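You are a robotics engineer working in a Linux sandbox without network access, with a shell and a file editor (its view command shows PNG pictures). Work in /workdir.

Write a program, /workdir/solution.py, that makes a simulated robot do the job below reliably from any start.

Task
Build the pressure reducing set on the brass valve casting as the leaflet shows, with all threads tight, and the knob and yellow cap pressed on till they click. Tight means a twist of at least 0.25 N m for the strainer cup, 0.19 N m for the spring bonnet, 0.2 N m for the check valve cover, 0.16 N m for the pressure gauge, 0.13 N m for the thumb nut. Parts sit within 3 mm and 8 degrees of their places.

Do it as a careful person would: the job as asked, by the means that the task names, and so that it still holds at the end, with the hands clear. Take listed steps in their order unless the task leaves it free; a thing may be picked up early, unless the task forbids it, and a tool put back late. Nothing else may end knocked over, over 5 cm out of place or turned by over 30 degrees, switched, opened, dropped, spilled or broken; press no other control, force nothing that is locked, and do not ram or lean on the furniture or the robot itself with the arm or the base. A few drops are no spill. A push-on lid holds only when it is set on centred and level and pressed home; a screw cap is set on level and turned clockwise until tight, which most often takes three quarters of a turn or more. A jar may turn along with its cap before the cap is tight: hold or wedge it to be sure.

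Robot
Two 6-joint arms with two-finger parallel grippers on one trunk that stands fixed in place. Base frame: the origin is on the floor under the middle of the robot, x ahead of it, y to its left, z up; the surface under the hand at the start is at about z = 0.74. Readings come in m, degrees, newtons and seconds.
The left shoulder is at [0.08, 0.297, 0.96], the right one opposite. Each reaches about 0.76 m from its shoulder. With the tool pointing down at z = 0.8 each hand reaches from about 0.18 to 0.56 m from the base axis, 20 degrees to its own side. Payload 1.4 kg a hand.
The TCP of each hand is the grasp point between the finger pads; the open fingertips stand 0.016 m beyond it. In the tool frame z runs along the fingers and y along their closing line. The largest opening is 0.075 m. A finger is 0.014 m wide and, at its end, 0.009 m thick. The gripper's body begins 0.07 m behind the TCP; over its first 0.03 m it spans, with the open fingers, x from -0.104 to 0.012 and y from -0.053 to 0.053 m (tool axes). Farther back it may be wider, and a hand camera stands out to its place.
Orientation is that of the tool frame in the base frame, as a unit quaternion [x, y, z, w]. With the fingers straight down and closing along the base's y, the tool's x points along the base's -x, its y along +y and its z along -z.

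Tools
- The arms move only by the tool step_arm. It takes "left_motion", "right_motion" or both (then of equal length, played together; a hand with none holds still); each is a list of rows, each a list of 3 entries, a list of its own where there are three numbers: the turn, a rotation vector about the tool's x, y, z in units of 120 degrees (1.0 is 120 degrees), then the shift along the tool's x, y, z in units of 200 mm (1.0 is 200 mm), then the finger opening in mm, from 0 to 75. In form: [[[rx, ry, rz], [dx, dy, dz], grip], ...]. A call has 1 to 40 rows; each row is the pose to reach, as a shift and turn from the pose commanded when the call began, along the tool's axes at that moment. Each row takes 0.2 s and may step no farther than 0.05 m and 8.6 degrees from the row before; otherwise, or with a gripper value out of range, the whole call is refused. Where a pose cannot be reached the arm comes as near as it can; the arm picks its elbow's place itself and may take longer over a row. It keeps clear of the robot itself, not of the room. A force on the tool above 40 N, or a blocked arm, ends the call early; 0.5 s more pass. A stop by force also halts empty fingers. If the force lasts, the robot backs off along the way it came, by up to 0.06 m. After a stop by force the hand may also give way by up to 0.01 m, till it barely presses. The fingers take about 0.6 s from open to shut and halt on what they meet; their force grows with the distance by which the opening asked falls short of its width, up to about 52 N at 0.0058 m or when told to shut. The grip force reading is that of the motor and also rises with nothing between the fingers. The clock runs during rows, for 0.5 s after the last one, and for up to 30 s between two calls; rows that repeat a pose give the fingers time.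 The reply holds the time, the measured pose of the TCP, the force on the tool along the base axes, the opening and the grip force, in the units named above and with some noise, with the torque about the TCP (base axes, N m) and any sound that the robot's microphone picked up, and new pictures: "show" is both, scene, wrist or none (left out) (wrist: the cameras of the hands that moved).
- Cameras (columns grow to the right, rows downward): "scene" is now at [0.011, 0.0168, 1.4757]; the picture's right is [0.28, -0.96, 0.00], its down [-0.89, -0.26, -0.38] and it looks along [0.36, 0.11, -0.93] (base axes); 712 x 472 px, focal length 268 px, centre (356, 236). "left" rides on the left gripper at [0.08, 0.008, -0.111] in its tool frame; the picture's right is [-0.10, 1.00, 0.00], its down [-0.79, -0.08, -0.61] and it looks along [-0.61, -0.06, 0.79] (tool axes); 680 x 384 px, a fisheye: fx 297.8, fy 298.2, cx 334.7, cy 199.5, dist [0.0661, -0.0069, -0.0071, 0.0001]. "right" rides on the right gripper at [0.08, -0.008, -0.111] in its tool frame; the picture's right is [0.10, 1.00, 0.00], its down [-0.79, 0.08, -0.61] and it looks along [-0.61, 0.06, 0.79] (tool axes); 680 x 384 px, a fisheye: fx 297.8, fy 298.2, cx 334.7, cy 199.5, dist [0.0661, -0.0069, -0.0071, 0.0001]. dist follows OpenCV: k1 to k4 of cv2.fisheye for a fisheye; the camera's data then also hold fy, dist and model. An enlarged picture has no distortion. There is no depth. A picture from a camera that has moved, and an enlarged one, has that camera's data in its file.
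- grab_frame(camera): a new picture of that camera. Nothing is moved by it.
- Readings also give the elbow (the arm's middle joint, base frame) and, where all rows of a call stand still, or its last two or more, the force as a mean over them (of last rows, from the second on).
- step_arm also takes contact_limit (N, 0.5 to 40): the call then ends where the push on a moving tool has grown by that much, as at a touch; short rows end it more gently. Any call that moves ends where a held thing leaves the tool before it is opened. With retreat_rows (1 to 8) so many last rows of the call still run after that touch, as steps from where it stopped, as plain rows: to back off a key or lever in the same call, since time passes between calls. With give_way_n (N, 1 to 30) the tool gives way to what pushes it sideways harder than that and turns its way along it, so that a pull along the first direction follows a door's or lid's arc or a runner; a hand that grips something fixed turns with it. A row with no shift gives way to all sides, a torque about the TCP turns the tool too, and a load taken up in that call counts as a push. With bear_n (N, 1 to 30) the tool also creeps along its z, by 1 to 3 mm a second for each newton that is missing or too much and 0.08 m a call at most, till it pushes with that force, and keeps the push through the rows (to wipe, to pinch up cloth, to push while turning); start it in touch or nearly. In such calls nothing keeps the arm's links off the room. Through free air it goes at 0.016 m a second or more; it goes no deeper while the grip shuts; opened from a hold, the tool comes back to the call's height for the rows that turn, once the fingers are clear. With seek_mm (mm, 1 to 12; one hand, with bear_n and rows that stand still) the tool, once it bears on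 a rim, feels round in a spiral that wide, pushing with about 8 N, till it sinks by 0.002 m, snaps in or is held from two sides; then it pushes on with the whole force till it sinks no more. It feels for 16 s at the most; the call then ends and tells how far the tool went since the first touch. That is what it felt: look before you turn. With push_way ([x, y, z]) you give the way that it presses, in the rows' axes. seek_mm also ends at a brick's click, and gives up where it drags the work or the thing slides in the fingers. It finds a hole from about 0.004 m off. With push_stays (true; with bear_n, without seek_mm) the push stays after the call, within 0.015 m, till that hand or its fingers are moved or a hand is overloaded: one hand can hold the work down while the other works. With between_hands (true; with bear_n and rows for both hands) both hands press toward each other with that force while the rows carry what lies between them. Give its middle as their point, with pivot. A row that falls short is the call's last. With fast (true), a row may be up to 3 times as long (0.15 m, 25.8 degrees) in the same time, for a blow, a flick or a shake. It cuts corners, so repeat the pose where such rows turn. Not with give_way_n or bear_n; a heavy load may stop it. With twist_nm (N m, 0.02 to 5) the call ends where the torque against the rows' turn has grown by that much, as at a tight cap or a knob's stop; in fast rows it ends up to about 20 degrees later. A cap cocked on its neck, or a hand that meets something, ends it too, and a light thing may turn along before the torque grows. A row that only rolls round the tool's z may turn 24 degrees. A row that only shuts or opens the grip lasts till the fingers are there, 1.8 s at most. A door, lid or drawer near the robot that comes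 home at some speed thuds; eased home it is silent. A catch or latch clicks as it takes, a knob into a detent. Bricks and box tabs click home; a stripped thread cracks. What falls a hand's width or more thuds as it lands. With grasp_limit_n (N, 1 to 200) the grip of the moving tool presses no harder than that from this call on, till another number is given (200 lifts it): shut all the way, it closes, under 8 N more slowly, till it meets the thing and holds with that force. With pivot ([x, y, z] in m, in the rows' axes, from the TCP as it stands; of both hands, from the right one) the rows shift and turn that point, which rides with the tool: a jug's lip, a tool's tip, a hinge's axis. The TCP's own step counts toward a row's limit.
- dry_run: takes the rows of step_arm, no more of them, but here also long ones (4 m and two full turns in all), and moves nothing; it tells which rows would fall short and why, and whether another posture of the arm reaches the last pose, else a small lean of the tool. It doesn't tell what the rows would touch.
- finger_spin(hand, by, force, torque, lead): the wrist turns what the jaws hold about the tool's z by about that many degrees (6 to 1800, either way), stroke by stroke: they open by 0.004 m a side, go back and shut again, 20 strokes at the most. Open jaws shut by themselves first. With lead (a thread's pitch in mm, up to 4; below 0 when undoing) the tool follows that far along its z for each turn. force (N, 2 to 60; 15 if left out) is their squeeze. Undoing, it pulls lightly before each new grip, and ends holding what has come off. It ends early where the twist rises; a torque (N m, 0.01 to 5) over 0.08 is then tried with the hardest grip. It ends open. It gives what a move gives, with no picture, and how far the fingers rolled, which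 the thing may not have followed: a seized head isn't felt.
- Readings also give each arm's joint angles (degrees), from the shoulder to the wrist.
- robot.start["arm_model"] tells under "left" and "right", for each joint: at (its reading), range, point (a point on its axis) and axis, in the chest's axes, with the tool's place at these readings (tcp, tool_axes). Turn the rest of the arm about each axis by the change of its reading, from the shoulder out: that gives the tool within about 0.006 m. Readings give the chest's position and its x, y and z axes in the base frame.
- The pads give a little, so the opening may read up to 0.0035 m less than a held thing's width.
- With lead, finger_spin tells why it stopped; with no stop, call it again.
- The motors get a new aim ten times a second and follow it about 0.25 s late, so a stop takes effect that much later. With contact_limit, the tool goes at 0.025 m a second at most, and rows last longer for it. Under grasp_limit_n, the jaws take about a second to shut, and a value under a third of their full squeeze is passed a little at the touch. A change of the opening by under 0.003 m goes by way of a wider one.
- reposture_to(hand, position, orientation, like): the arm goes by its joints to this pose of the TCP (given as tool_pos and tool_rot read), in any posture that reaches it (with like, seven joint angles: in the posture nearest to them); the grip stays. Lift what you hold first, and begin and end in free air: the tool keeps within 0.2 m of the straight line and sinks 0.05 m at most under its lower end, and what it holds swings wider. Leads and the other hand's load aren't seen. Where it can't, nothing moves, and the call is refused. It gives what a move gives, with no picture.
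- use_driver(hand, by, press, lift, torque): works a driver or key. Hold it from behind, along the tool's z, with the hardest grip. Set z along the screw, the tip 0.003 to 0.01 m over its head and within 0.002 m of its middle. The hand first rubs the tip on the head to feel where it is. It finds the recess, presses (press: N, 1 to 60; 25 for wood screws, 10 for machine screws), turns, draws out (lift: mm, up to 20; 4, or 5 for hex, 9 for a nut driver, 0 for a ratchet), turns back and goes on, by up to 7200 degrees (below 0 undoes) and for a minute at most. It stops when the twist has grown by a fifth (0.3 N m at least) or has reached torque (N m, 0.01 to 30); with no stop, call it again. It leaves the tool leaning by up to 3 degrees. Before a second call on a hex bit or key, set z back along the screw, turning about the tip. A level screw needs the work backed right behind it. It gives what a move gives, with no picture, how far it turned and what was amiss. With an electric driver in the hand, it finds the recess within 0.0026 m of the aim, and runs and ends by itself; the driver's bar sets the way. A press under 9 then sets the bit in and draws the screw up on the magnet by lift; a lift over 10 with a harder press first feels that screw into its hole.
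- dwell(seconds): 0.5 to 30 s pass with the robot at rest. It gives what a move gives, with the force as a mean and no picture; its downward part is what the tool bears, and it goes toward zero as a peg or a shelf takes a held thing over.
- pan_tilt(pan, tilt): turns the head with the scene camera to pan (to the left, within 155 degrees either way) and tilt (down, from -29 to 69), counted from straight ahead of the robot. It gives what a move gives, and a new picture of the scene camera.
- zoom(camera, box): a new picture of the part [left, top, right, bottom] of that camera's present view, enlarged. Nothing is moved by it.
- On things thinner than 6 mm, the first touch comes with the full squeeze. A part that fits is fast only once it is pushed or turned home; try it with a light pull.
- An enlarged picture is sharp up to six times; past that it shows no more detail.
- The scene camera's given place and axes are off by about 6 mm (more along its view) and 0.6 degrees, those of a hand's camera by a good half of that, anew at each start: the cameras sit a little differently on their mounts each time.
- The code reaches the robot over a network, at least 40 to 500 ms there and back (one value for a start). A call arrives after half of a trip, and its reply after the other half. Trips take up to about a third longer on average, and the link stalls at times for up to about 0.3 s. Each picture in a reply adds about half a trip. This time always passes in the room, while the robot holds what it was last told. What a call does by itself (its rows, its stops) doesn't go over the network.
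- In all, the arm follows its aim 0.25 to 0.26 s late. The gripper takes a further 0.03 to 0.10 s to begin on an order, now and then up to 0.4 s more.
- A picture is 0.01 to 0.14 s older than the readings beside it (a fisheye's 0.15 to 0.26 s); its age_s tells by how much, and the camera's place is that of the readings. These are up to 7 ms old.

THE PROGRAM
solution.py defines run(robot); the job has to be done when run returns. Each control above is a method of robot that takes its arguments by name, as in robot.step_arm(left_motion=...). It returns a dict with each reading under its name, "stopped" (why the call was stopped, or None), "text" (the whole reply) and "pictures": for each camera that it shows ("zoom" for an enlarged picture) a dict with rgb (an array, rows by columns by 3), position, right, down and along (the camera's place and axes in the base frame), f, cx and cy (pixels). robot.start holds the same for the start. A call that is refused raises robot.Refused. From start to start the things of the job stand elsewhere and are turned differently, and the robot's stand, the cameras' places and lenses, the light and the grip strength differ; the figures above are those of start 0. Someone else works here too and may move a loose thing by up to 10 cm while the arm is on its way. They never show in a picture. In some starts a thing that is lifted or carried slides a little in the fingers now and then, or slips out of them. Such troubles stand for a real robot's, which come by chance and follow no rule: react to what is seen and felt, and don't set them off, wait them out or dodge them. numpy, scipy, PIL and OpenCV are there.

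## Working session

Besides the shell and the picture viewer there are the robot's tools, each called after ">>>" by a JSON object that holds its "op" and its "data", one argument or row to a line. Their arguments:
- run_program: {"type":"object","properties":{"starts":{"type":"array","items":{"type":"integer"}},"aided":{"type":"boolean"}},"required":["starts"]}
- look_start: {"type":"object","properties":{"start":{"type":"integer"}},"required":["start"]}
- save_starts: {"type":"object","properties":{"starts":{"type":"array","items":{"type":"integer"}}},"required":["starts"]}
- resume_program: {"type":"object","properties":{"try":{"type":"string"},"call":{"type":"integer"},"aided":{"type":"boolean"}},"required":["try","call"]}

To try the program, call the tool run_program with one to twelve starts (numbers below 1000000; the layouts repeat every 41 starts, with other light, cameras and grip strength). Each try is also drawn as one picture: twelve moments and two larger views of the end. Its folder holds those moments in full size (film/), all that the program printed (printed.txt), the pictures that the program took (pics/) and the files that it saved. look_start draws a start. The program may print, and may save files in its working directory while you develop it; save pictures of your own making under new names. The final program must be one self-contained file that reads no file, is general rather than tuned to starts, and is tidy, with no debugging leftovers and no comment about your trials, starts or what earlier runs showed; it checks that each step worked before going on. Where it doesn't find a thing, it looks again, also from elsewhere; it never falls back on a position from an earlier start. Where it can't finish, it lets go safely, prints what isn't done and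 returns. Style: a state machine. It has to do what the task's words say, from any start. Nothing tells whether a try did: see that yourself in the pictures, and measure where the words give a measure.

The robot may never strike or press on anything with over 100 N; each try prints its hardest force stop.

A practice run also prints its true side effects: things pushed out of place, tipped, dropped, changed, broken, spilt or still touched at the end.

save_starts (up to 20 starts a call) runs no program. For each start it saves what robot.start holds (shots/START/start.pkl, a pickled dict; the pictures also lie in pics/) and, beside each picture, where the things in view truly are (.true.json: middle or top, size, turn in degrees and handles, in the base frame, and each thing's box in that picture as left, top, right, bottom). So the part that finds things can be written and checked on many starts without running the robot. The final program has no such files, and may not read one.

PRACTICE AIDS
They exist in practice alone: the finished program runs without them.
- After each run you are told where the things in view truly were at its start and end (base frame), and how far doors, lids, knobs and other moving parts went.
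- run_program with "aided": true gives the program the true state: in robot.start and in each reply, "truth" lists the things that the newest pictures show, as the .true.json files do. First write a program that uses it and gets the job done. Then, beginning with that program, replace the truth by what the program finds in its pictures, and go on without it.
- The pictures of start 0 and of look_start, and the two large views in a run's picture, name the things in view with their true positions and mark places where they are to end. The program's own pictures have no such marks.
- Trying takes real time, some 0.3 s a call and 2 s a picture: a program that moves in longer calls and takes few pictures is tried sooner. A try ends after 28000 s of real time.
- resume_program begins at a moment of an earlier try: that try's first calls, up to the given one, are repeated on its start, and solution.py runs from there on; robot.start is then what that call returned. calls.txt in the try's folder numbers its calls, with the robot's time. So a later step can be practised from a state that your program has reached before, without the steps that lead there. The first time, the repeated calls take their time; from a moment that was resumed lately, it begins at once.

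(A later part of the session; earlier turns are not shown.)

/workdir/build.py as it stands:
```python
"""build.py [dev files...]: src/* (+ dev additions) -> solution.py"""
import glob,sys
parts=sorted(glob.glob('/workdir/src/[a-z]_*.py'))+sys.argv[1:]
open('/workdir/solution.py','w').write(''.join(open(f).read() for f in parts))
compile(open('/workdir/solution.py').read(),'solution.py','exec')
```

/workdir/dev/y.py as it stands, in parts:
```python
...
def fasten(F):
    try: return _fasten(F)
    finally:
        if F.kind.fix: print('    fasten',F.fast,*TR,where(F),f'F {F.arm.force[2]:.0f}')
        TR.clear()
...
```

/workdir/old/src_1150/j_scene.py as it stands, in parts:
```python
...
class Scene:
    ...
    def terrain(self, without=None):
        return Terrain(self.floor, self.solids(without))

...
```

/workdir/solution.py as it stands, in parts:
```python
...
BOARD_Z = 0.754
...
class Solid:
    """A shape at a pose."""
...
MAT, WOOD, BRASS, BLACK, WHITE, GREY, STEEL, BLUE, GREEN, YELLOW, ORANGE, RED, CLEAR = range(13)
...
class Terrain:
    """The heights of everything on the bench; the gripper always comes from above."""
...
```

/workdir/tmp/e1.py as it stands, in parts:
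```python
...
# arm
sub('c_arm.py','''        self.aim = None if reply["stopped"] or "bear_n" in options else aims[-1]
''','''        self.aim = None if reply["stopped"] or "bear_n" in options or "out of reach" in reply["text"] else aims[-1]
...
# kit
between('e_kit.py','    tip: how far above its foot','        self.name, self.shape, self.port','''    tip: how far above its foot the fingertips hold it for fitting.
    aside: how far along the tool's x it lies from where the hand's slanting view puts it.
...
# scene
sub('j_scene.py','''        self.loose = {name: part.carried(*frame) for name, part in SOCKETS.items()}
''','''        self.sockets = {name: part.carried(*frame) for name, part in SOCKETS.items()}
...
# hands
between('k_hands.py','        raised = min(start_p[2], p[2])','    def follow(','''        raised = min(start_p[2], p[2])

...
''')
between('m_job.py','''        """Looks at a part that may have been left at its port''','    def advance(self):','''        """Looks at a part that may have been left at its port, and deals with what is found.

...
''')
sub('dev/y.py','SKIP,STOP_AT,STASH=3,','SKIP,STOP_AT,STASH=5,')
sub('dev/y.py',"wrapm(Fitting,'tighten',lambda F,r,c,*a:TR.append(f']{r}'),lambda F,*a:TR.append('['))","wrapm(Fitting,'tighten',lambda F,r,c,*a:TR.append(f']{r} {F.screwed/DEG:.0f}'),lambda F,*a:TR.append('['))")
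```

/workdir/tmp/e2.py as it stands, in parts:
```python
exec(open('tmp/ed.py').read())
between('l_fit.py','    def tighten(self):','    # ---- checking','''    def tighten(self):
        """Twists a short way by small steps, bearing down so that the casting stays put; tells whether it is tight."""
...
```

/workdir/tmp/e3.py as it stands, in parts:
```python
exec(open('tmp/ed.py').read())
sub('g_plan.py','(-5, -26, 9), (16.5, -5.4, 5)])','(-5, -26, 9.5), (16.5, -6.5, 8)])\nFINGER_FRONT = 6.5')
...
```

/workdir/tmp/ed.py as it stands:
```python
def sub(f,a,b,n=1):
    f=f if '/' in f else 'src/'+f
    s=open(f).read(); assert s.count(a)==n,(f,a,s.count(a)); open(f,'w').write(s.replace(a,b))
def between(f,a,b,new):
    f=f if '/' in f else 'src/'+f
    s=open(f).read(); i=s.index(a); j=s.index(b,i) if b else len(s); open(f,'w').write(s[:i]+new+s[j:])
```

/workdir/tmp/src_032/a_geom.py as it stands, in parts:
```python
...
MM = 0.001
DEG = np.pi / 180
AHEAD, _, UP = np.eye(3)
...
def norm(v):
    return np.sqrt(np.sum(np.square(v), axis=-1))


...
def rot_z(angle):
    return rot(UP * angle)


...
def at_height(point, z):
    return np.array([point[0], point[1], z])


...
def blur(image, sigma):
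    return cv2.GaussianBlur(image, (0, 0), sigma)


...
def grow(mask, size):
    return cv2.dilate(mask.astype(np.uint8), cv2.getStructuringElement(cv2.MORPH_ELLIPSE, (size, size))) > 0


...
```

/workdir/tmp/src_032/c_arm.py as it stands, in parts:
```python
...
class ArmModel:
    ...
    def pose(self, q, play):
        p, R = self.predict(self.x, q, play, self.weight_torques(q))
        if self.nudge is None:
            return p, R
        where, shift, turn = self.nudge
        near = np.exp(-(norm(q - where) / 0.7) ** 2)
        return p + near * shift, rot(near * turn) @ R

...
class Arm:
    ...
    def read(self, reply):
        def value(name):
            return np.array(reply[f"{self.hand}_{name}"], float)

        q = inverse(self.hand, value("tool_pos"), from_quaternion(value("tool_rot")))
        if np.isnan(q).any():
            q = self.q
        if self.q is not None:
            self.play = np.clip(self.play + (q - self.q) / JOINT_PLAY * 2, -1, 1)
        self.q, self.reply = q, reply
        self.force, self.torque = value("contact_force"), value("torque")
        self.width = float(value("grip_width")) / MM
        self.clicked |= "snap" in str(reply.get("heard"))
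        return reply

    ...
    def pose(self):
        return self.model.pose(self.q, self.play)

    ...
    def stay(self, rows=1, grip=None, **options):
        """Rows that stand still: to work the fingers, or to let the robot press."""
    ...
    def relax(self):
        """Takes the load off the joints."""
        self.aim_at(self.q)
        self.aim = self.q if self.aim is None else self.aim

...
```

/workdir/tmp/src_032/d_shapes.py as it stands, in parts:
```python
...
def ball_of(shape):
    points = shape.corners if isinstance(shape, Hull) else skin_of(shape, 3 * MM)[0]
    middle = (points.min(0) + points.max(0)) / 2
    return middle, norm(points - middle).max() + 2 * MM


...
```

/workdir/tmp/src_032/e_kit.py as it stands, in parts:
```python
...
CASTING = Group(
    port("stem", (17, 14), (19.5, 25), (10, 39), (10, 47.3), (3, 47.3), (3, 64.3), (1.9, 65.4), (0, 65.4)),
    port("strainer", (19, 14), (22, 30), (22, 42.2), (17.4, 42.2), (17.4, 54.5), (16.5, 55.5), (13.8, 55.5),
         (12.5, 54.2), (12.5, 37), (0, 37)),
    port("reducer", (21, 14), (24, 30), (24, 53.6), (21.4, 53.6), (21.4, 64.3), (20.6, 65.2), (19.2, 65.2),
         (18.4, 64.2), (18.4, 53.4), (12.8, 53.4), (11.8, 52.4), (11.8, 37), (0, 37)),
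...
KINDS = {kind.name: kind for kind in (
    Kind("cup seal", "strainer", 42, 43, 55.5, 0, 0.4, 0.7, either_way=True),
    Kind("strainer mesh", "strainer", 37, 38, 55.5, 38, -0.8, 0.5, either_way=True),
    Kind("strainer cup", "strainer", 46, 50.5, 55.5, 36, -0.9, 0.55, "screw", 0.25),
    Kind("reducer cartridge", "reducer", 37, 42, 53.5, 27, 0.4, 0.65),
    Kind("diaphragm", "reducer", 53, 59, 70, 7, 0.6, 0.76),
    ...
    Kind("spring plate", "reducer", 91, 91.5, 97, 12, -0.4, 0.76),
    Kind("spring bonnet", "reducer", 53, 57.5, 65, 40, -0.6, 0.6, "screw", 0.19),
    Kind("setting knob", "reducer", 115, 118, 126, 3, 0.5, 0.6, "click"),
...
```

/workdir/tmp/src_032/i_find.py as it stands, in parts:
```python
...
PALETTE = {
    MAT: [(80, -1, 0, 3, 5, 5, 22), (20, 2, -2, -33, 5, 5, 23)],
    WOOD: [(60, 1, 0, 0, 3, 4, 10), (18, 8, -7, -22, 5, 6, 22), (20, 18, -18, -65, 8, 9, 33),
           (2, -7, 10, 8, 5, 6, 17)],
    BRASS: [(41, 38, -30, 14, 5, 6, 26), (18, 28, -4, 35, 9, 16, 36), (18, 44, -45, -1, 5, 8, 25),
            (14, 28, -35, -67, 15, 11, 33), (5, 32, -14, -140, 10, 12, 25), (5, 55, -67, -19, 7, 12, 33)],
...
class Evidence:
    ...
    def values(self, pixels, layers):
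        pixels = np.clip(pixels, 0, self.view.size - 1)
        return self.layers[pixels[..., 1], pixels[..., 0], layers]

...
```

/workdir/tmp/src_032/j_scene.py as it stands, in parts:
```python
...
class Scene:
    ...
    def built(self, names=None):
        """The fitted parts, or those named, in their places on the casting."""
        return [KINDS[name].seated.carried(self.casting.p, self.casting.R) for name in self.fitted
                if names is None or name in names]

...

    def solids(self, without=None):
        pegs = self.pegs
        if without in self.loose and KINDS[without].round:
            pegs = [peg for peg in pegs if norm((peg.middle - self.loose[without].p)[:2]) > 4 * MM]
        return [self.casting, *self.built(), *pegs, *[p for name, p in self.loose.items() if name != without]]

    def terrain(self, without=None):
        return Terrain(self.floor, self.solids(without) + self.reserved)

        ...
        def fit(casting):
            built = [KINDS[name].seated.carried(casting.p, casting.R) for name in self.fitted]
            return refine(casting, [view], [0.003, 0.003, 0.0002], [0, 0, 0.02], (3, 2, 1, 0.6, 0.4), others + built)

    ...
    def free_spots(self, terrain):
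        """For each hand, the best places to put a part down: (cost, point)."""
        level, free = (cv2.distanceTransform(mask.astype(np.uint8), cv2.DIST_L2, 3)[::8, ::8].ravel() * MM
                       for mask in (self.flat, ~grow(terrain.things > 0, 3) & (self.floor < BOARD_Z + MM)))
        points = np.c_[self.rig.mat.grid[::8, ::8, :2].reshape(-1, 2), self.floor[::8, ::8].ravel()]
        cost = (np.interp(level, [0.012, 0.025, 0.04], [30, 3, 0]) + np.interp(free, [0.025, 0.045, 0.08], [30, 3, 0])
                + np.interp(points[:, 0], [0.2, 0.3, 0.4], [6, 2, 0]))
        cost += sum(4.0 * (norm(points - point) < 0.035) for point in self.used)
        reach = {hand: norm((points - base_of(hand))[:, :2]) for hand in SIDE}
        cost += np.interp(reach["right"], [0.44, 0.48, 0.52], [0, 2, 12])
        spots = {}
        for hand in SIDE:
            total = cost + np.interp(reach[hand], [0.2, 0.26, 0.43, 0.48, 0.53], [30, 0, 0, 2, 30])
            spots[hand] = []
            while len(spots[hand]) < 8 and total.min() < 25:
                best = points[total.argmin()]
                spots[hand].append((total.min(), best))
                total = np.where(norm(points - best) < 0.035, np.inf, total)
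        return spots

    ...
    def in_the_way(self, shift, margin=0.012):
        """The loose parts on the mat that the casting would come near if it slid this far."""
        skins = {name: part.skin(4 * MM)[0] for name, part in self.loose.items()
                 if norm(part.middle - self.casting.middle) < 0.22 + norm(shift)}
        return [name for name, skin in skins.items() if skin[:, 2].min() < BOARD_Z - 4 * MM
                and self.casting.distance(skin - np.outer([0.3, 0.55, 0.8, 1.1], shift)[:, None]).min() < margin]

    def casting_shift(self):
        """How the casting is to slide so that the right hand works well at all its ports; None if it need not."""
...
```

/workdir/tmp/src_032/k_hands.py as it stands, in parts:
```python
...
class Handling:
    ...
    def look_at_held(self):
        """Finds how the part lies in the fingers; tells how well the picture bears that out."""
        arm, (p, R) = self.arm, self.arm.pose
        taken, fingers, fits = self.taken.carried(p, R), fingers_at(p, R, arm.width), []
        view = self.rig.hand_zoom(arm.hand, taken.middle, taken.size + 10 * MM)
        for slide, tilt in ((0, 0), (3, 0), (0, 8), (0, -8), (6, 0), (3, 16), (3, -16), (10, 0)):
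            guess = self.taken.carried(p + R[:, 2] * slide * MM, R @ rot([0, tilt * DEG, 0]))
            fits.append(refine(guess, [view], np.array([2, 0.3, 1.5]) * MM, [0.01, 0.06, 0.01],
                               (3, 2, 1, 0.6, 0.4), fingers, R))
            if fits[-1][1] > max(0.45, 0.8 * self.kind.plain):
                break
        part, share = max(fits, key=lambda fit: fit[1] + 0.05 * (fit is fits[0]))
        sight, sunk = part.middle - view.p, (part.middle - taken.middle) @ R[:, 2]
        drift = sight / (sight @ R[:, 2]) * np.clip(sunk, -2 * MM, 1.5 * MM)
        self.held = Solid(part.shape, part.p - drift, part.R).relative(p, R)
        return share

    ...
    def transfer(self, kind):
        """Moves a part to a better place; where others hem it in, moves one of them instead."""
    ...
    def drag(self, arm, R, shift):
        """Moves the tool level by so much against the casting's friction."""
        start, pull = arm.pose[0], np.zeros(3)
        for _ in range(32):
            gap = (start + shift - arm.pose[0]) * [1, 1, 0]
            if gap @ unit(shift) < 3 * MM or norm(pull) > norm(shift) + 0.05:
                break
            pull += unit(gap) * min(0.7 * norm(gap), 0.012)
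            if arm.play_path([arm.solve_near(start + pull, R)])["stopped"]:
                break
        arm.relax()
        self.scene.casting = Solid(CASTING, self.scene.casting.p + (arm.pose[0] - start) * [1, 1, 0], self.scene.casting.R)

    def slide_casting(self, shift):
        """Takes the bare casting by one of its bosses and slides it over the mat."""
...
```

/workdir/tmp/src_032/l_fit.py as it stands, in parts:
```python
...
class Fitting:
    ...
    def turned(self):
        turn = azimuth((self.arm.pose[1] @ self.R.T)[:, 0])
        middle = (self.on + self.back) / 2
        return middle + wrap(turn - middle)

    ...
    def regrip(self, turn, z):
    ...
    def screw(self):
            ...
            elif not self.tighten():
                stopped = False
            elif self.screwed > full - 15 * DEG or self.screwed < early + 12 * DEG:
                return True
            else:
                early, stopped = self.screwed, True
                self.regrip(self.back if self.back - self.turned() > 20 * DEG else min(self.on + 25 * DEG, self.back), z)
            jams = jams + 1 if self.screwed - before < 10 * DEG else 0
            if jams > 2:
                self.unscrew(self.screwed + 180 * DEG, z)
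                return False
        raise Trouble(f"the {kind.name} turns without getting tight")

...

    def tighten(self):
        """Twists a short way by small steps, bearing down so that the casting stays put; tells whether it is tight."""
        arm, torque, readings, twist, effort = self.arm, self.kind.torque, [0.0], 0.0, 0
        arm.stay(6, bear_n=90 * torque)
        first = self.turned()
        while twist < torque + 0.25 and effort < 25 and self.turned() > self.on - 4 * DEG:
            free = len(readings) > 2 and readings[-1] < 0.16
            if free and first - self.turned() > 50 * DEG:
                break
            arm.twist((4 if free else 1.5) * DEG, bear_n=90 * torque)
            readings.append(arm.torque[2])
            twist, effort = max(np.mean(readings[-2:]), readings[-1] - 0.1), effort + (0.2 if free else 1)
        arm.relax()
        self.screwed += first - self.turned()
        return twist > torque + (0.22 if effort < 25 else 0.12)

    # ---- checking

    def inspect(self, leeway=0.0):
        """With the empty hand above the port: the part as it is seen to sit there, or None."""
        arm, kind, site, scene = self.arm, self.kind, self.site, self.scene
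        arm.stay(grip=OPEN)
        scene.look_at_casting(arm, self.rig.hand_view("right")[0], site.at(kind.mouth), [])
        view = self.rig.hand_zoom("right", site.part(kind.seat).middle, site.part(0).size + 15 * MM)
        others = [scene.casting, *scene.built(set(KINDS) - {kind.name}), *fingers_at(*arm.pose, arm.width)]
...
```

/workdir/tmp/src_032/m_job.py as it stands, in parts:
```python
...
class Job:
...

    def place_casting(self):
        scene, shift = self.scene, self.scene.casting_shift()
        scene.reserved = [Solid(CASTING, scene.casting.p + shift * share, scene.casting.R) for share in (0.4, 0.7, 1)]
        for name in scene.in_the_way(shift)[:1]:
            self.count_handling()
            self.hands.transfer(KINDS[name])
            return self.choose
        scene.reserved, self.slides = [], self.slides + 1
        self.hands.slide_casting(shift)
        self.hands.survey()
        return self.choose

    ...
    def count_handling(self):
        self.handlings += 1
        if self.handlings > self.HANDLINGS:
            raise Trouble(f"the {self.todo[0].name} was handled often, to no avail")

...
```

```bash
cd /workdir && cat > tmp/e10.py <<'E'
exec(open('tmp/ed.py').read())
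# 1 reserved room only limits where parts are put
sub('j_scene.py',"return Terrain(self.floor, self.solids(without) + self.reserved)","return Terrain(self.floor, self.solids(without))")
sub('j_scene.py','''        level, free = (cv2.distanceTransform(mask.astype(np.uint8), cv2.DIST_L2, 3)[::8, ::8].ravel() * MM
                       for mask in (self.flat, ~grow(terrain.things > 0, 3) & (self.floor < BOARD_Z + MM)))
''','''        taken = terrain.things + Terrain(self.floor, self.reserved).things > 0
        level, free = (cv2.distanceTransform(mask.astype(np.uint8), cv2.DIST_L2, 3)[::8, ::8].ravel() * MM
                       for mask in (self.flat, ~grow(taken, 3) & (self.floor < BOARD_Z + MM)))
''')
between('m_job.py',"    def place_casting(self):","        self.hands.slide_casting(shift)",'''    def place_casting(self):
        """Clears the casting's way and slides it; a part that cannot be cleared is pushed along."""
        scene, shift = self.scene, self.scene.casting_shift()
        scene.reserved = [Solid(CASTING, scene.casting.p + shift * share, scene.casting.R) for share in (0.4, 0.7, 1)]
        blocking = scene.in_the_way(shift)
        if blocking and self.setbacks < 3:
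            self.count_handling()
            self.hands.transfer(KINDS[blocking[0]])
            return self.choose
        scene.reserved, self.slides, self.setbacks, self.handlings = [], self.slides + 1, 0, 0
''')
# 2 held part
sub('k_hands.py',"((0, 0), (3, 0), (0, 8), (0, -8), (6, 0), (3, 16), (3, -16), (10, 0))","((0, 0), (3, 0), (6, 0), (0, 8), (0, -8), (3, 16), (3, -16), (10, 0))")
sub('k_hands.py',"if fits[-1][1] > max(0.45, 0.8 * self.kind.plain):","if len(fits) > 2 and max(share for _, share in fits) > max(0.5, 0.8 * self.kind.plain):")
sub('k_hands.py',"key=lambda fit: fit[1] + 0.05 * (fit is fits[0]))","key=lambda fit: fit[1] + 0.09 * (fit is fits[0]))")
# 3 casting that slides under the twist
sub('j_scene.py','''    def solids(self, without=None):''','''    def casting_slid(self, shift):
        self.casting = Solid(CASTING, self.casting.p + at_height(shift, 0), self.casting.R)

    def solids(self, without=None):''')
sub('k_hands.py',"self.scene.casting = Solid(CASTING, self.scene.casting.p + (arm.pose[0] - start) * [1, 1, 0], self.scene.casting.R)","self.scene.casting_slid(arm.pose[0] - start)")
between('l_fit.py',"    def tighten(self):","    # ---- checking",'''    def tighten(self):
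        """Twists a short way by small steps, bearing down so that the casting stays put; tells whether it is tight."""
        arm, torque, readings, twist, effort = self.arm, self.kind.torque, [0.0], 0.0, 0
        push = np.interp(torque, [0.13, 0.2, 0.25], [11.7, 18, 26])
        arm.stay(6, bear_n=push)
        first, place, slid = self.turned(), arm.pose[0], False
        while twist < torque + 0.25 and effort < 25 and self.turned() > self.on - 4 * DEG and not slid:
            free = len(readings) > 2 and readings[-1] < 0.16
            if free and first - self.turned() > 50 * DEG:
                break
            arm.twist((4 if free else 1.5) * DEG, bear_n=push)
            readings.append(arm.torque[2])
            twist, effort = max(np.mean(readings[-2:]), readings[-1] - 0.1), effort + (0.2 if free else 1)
            slid = not free and norm((arm.pose[0] - place)[:2]) > 6 * MM
        arm.relax()
        if slid:
            self.scene.casting_slid(arm.pose[0] - place)
        self.screwed += first - self.turned()
        return twist > torque + (0.22 if effort < 25 else 0.12)

''')
sub('l_fit.py',"            if jams > 2:","            if jams > (2 if left > 0 else 5):")
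# 4 bonnet a little higher in the fingers
sub('e_kit.py','53, 57.5, 65, 40, -0.6','53, 57.5, 65, 43, -0.6')
# unread attribute
sub('c_arm.py','self.force, self.torque = value("contact_force"), value("torque")\n        self.width = float(value("grip_width")) / MM','self.torque, self.width = value("torque"), float(value("grip_width")) / MM')
sub('dev/y.py',"{F.arm.force[2]:.0f}","{F.arm.reply[\"right_contact_force\"][2]:.0f}")
E
python3 tmp/e10.py && grep -n "\.force" dev/*.py src/*.py | head; python3 build.py && python3 dev/lint.py solution.py; awk 'length>120 {print FILENAME":"FNR": "$0}' src/*.py; grep -n "def at_height" -A3 src/a_geom.py; grep -n "AHEAD, _" src/*.py
```

```text
dev/x_asm.py:62:    print(f'  {tag}',d.round(1),'F',arm.force,f'Tz {arm.torque[2]} w {arm.width:.1f} roll {arm.q[5]/DEG:.0f}',(r['stopped'] or '')[28:60] if r else '',snd(r) if r else '')
dev/x_fric.py:4:        r=arm.send(arm.split(rows,0.045,8*DEG),**kw); L.setdefault(tag,[]).append((rows[-1].copy(),arm.q.copy(),arm.force,robot.t)); return r
dev/x_fric4.py:7:        r=arm.send(rows,**kw); L.append(dict(tag=tag,q0=q0,l0=l0,goal=q,rows=rows,q=arm.q,F=arm.force,T=arm.torque,mF=r.get('right_mean force'),t=robot.t))
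dev/x_fric4.py:12:            r=robot.dwell(seconds=2); arm.read(r); L.append(dict(tag='dwell',rows=L[-1]['rows'],q0=L[-1]['q'],q=arm.q,F=arm.force,T=arm.torque,t=robot.t))
dev/x_touch.py:11:        p,R=arm.pose; print(t,(p-X)*1000,rotvec(R@R0.T)/DEG,'F',arm.force,'T',arm.torque,r and r['stopped'])
undefined set()
unused [] ['_']
unread attrs set()
long [668, 1467, 1863, 1916, 1918, 2128, 2211, 2649, 2858]
src/c_arm.py:203:         return np.isin(np.arange(len(postures)) + 6, [int(row) for row in re.findall(r"\d+", short[1] if short else "")])
src/g_plan.py:229:         for opening in {min(w, 74) for w in (width + 8, width + 16, max(width + 8, round(self.kind.diameter / MM) + 14))}:
src/i_find.py:255:         step = min(8 * DEG, 5 * MM / ball_of(shape)[1]) if free or not isinstance(shape, Lathe) or abs(R[2, 2]) < 0.99 else 0
src/i_find.py:308:             layer = np.clip(self.layers[::2, ::2, k] / np.float32(self.SCALE) + 0.9, 0, 1.5) * self.layers[::2, ::2, MAT]
src/i_find.py:310:         sharp = cv2.blur((self.layers[::2, ::2, len(PALETTE):].max(-1) > self.SCALE / 2).astype(np.float32), (size, size))
src/j_scene.py:159:             casting, share, was = *max(fit(Solid(CASTING, found.p, found.R)), (casting, share), key=lambda pair: pair[1]), 0
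src/j_scene.py:242:         self.around = Terrain(scene.floor, [*pieces, *scene.built([name for name in KINDS if KINDS[name].port != kind.port]),
src/k_hands.py:388:         for arm, station, pitch in itertools.product(self.rig.arms.values(), np.arange(-0.15, 0.151, 0.01), (0, 20, -20)):
src/l_fit.py:197:                 self.regrip(self.back if self.back - self.turned() > 20 * DEG else min(self.on + 25 * DEG, self.back), z)
85:def at_height(point, z):
86-    return np.array([point[0], point[1], z])
87-
88-
src/a_geom.py:14:AHEAD, _, UP = np.eye(3)
```

```bash
cd /workdir && sed -n 250,258p src/i_find.py; sed -n 303,313p src/i_find.py; sed -n 1,20p src/a_geom.py
```

```text
        return Solid(shape, middles[np.argmax(sunk < np.where(heights < heights[-1], 1.5 * MM, 1))] - R @ middle, R)

    def climb(self, shape, R, pixel, free=False):
        """Shifts a shape and turns it, about the vertical or freely, to where it fits best."""
        score, pixel = self.slide(self.rested(shape, R, pixel), 3, 1)
        step = min(8 * DEG, 5 * MM / ball_of(shape)[1]) if free or not isinstance(shape, Lathe) or abs(R[2, 2]) < 0.99 else 0
        while step > 0.8 * MM / ball_of(shape)[1]:
            was = score
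            for axis, sign in itertools.product(R.T[:2] if free else [UP], (-1, 1)):
        """The places not yet tried that hold most of a part's colours."""
        shares = np.bincount(kind.colours, minlength=len(PALETTE)) / len(kind.colours)
        size = int(1.5 * ball_of(kind.shape)[1] / MM * self.per_mm / 2) | 1
        vote = 0
        for k in np.flatnonzero(shares > 0.1):
            layer = np.clip(self.layers[::2, ::2, k] / np.float32(self.SCALE) + 0.9, 0, 1.5) * self.layers[::2, ::2, MAT]
            vote = vote + np.minimum(cv2.blur(layer, (size, size)), 1.5 * shares[k])
        sharp = cv2.blur((self.layers[::2, ::2, len(PALETTE):].max(-1) > self.SCALE / 2).astype(np.float32), (size, size))
        vote = blur(vote * np.minimum(sharp / 0.1, 1), 1 + size / 8)
        peaks = (vote > 0.06) & (vote >= cv2.dilate(vote, np.ones((size, size), np.uint8)))
        for pixel in np.argwhere(peaks)[np.argsort(-vote[peaks])][:, ::-1] * 2.0:
"""Builds the pressure reducing set on the brass valve casting."""
import heapq
import itertools
import re
from functools import cached_property, lru_cache, partial

import cv2
import numpy as np

cv2.setNumThreads(1)

MM = 0.001
DEG = np.pi / 180
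AHEAD, _, UP = np.eye(3)
TABLE_Z = 0.74
DOWN = np.diag([-1.0, 1.0, -1.0])


class Trouble(Exception):
    """A step did not work out; the state machine decides what comes next."""
```

```bash
cd /workdir && cat > tmp/e11.py <<'E'
exec(open('tmp/ed.py').read())
sub('a_geom.py',"AHEAD, _, UP = np.eye(3)","AHEAD, UP = np.eye(3)[::2]")
sub('c_arm.py','''        return np.isin(np.arange(len(postures)) + 6, [int(row) for row in re.findall(r"\\d+", short[1] if short else "")])
''','''        rows = [int(row) for row in re.findall(r"\\d+", short[1] if short else "")]
        return np.isin(np.arange(len(postures)) + 6, rows)
''')
sub('g_plan.py','''        for opening in {min(w, 74) for w in (width + 8, width + 16, max(width + 8, round(self.kind.diameter / MM) + 14))}:
''','''        widest = max(width + 8, round(self.kind.diameter / MM) + 14)
        for opening in {min(wish, 74) for wish in (width + 8, width + 16, widest)}:
''')
sub('i_find.py','''        step = min(8 * DEG, 5 * MM / ball_of(shape)[1]) if free or not isinstance(shape, Lathe) or abs(R[2, 2]) < 0.99 else 0
''','''        turnable = free or not isinstance(shape, Lathe) or abs(R[2, 2]) < 0.99
        step = min(8 * DEG, 5 * MM / ball_of(shape)[1]) if turnable else 0
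''')
sub('i_find.py','''        vote = 0
        for k in np.flatnonzero(shares > 0.1):
            layer = np.clip(self.layers[::2, ::2, k] / np.float32(self.SCALE) + 0.9, 0, 1.5) * self.layers[::2, ::2, MAT]
''','''        vote, layers = 0, self.layers[::2, ::2]
        for k in np.flatnonzero(shares > 0.1):
            layer = np.clip(layers[..., k] / np.float32(self.SCALE) + 0.9, 0, 1.5) * layers[..., MAT]
''')
sub('i_find.py',"cv2.blur((self.layers[::2, ::2, len(PALETTE):].max(-1)","cv2.blur((layers[..., len(PALETTE):].max(-1)")
sub('j_scene.py','''            casting, share, was = *max(fit(Solid(CASTING, found.p, found.R)), (casting, share), key=lambda pair: pair[1]), 0
            while was + 0.03 < share < 0.55:
                starts = [casting.turned(point + casting.R[:, 0] * along, rot_z(turn * DEG))
                          for along in (-0.06, 0.06) for turn in (-2.5, 2.5)]
                casting, share, was = *max(*map(fit, starts), (casting, share), key=lambda pair: pair[1]), share
''','''            casting, share = max(fit(Solid(CASTING, found.p, found.R)), (casting, share), key=lambda pair: pair[1])
            was = 0
            while was + 0.03 < share < 0.55:
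                starts = [casting.turned(point + casting.R[:, 0] * along, rot_z(turn * DEG))
                          for along in (-0.06, 0.06) for turn in (-2.5, 2.5)]
                was = share
                casting, share = max(*map(fit, starts), (casting, share), key=lambda pair: pair[1])
''')
sub('j_scene.py','''        self.around = Terrain(scene.floor, [*pieces, *scene.built([name for name in KINDS if KINDS[name].port != kind.port]),
                                            *[part for name, part in scene.loose.items() if name != kind.name]])
''','''        built = scene.built([name for name in KINDS if KINDS[name].port != kind.port])
        loose = [part for name, part in scene.loose.items() if name != kind.name]
        self.around = Terrain(scene.floor, pieces + built + loose)
''')
sub('k_hands.py','''        for arm, station, pitch in itertools.product(self.rig.arms.values(), np.arange(-0.15, 0.151, 0.01), (0, 20, -20)):
''','''        stations = np.arange(-0.15, 0.151, 0.01)
        for arm, station, pitch in itertools.product(self.rig.arms.values(), stations, (0, 20, -20)):
''')
sub('l_fit.py','''                self.regrip(self.back if self.back - self.turned() > 20 * DEG else min(self.on + 25 * DEG, self.back), z)
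''','''                far_back = self.back - self.turned() > 20 * DEG
                self.regrip(self.back if far_back else min(self.on + 25 * DEG, self.back), z)
''')
E
python3 tmp/e11.py && python3 build.py && python3 dev/lint.py solution.py; grep -n "def pieces" -A4 src/d_shapes.py; ls runs | sed 's/.*start//' | sort -n | uniq | tr '\n' ' '; cat dev/z.py; cat dev/u1.py | head -30
```

```text
undefined set()
unused [] []
unread attrs set()
long []
178:    def pieces(self):
179-        if not isinstance(self.shape, Group):
180-            return [self]
181-        return [piece.carried(self.p, self.R) for piece in self.shape.pieces]
182-
0 1 2 3 4 5 6 7 8 9 10 11 12 13 14 15 16 17 18 19 20 21 22 23 24 25 26 27 28 29 30 31 32 33 34 35 36 37 38 39 40 42 70 83 124 165 SKIP=7
"""replays all look_at calls of some runs"""
exec(open('/workdir/dev/rp.py').read())
Q=[]
for _n in ('confirm','search'):
    def w(f):
        def g(self,*a,**k): r=f(self,*a,**k); Q.append(r); return r
        return g
    setattr(Evidence,_n,w(getattr(Evidence,_n)))
for f in sys.argv[1:]:
    out=[]
    for r in recs(f):
        if r['tag']!='look': continue
        S=scene_of(f,r); k=KINDS[r['kind']]; old=S.loose.get(k.name); S.loose[k.name]=Solid(k.shape,*r['was']); Q.clear()
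        arm=FakeArm(r['hand'],*r['arms'][r['hand']]); new=S.look_at(arm,k); q=max(Q[:2],key=lambda s:s.quality)
        d=new and old and norm(new.middle-old.middle)*1000
        if not new or not old or d>0.7 or q.quality<0.35 or q.shown<0.75: out.append(f"n{r['n']} {k.name} q{q.quality:.2f} c{q.colour:.2f} o{q.outline:.2f} s{q.shown:.2f} old {bool(old)} new {bool(new)} d {d and round(d,1)}")
    print(f,*out,sep='\n   ',flush=True)
```

```bash
cd /workdir && cp -r src tmp/src_033 && python3 build.py dev/h.py dev/y.py dev/z.py && df -h /workdir | tail -1
```

```text
/dev/vda        252G  8.5G   73G  11% /
```

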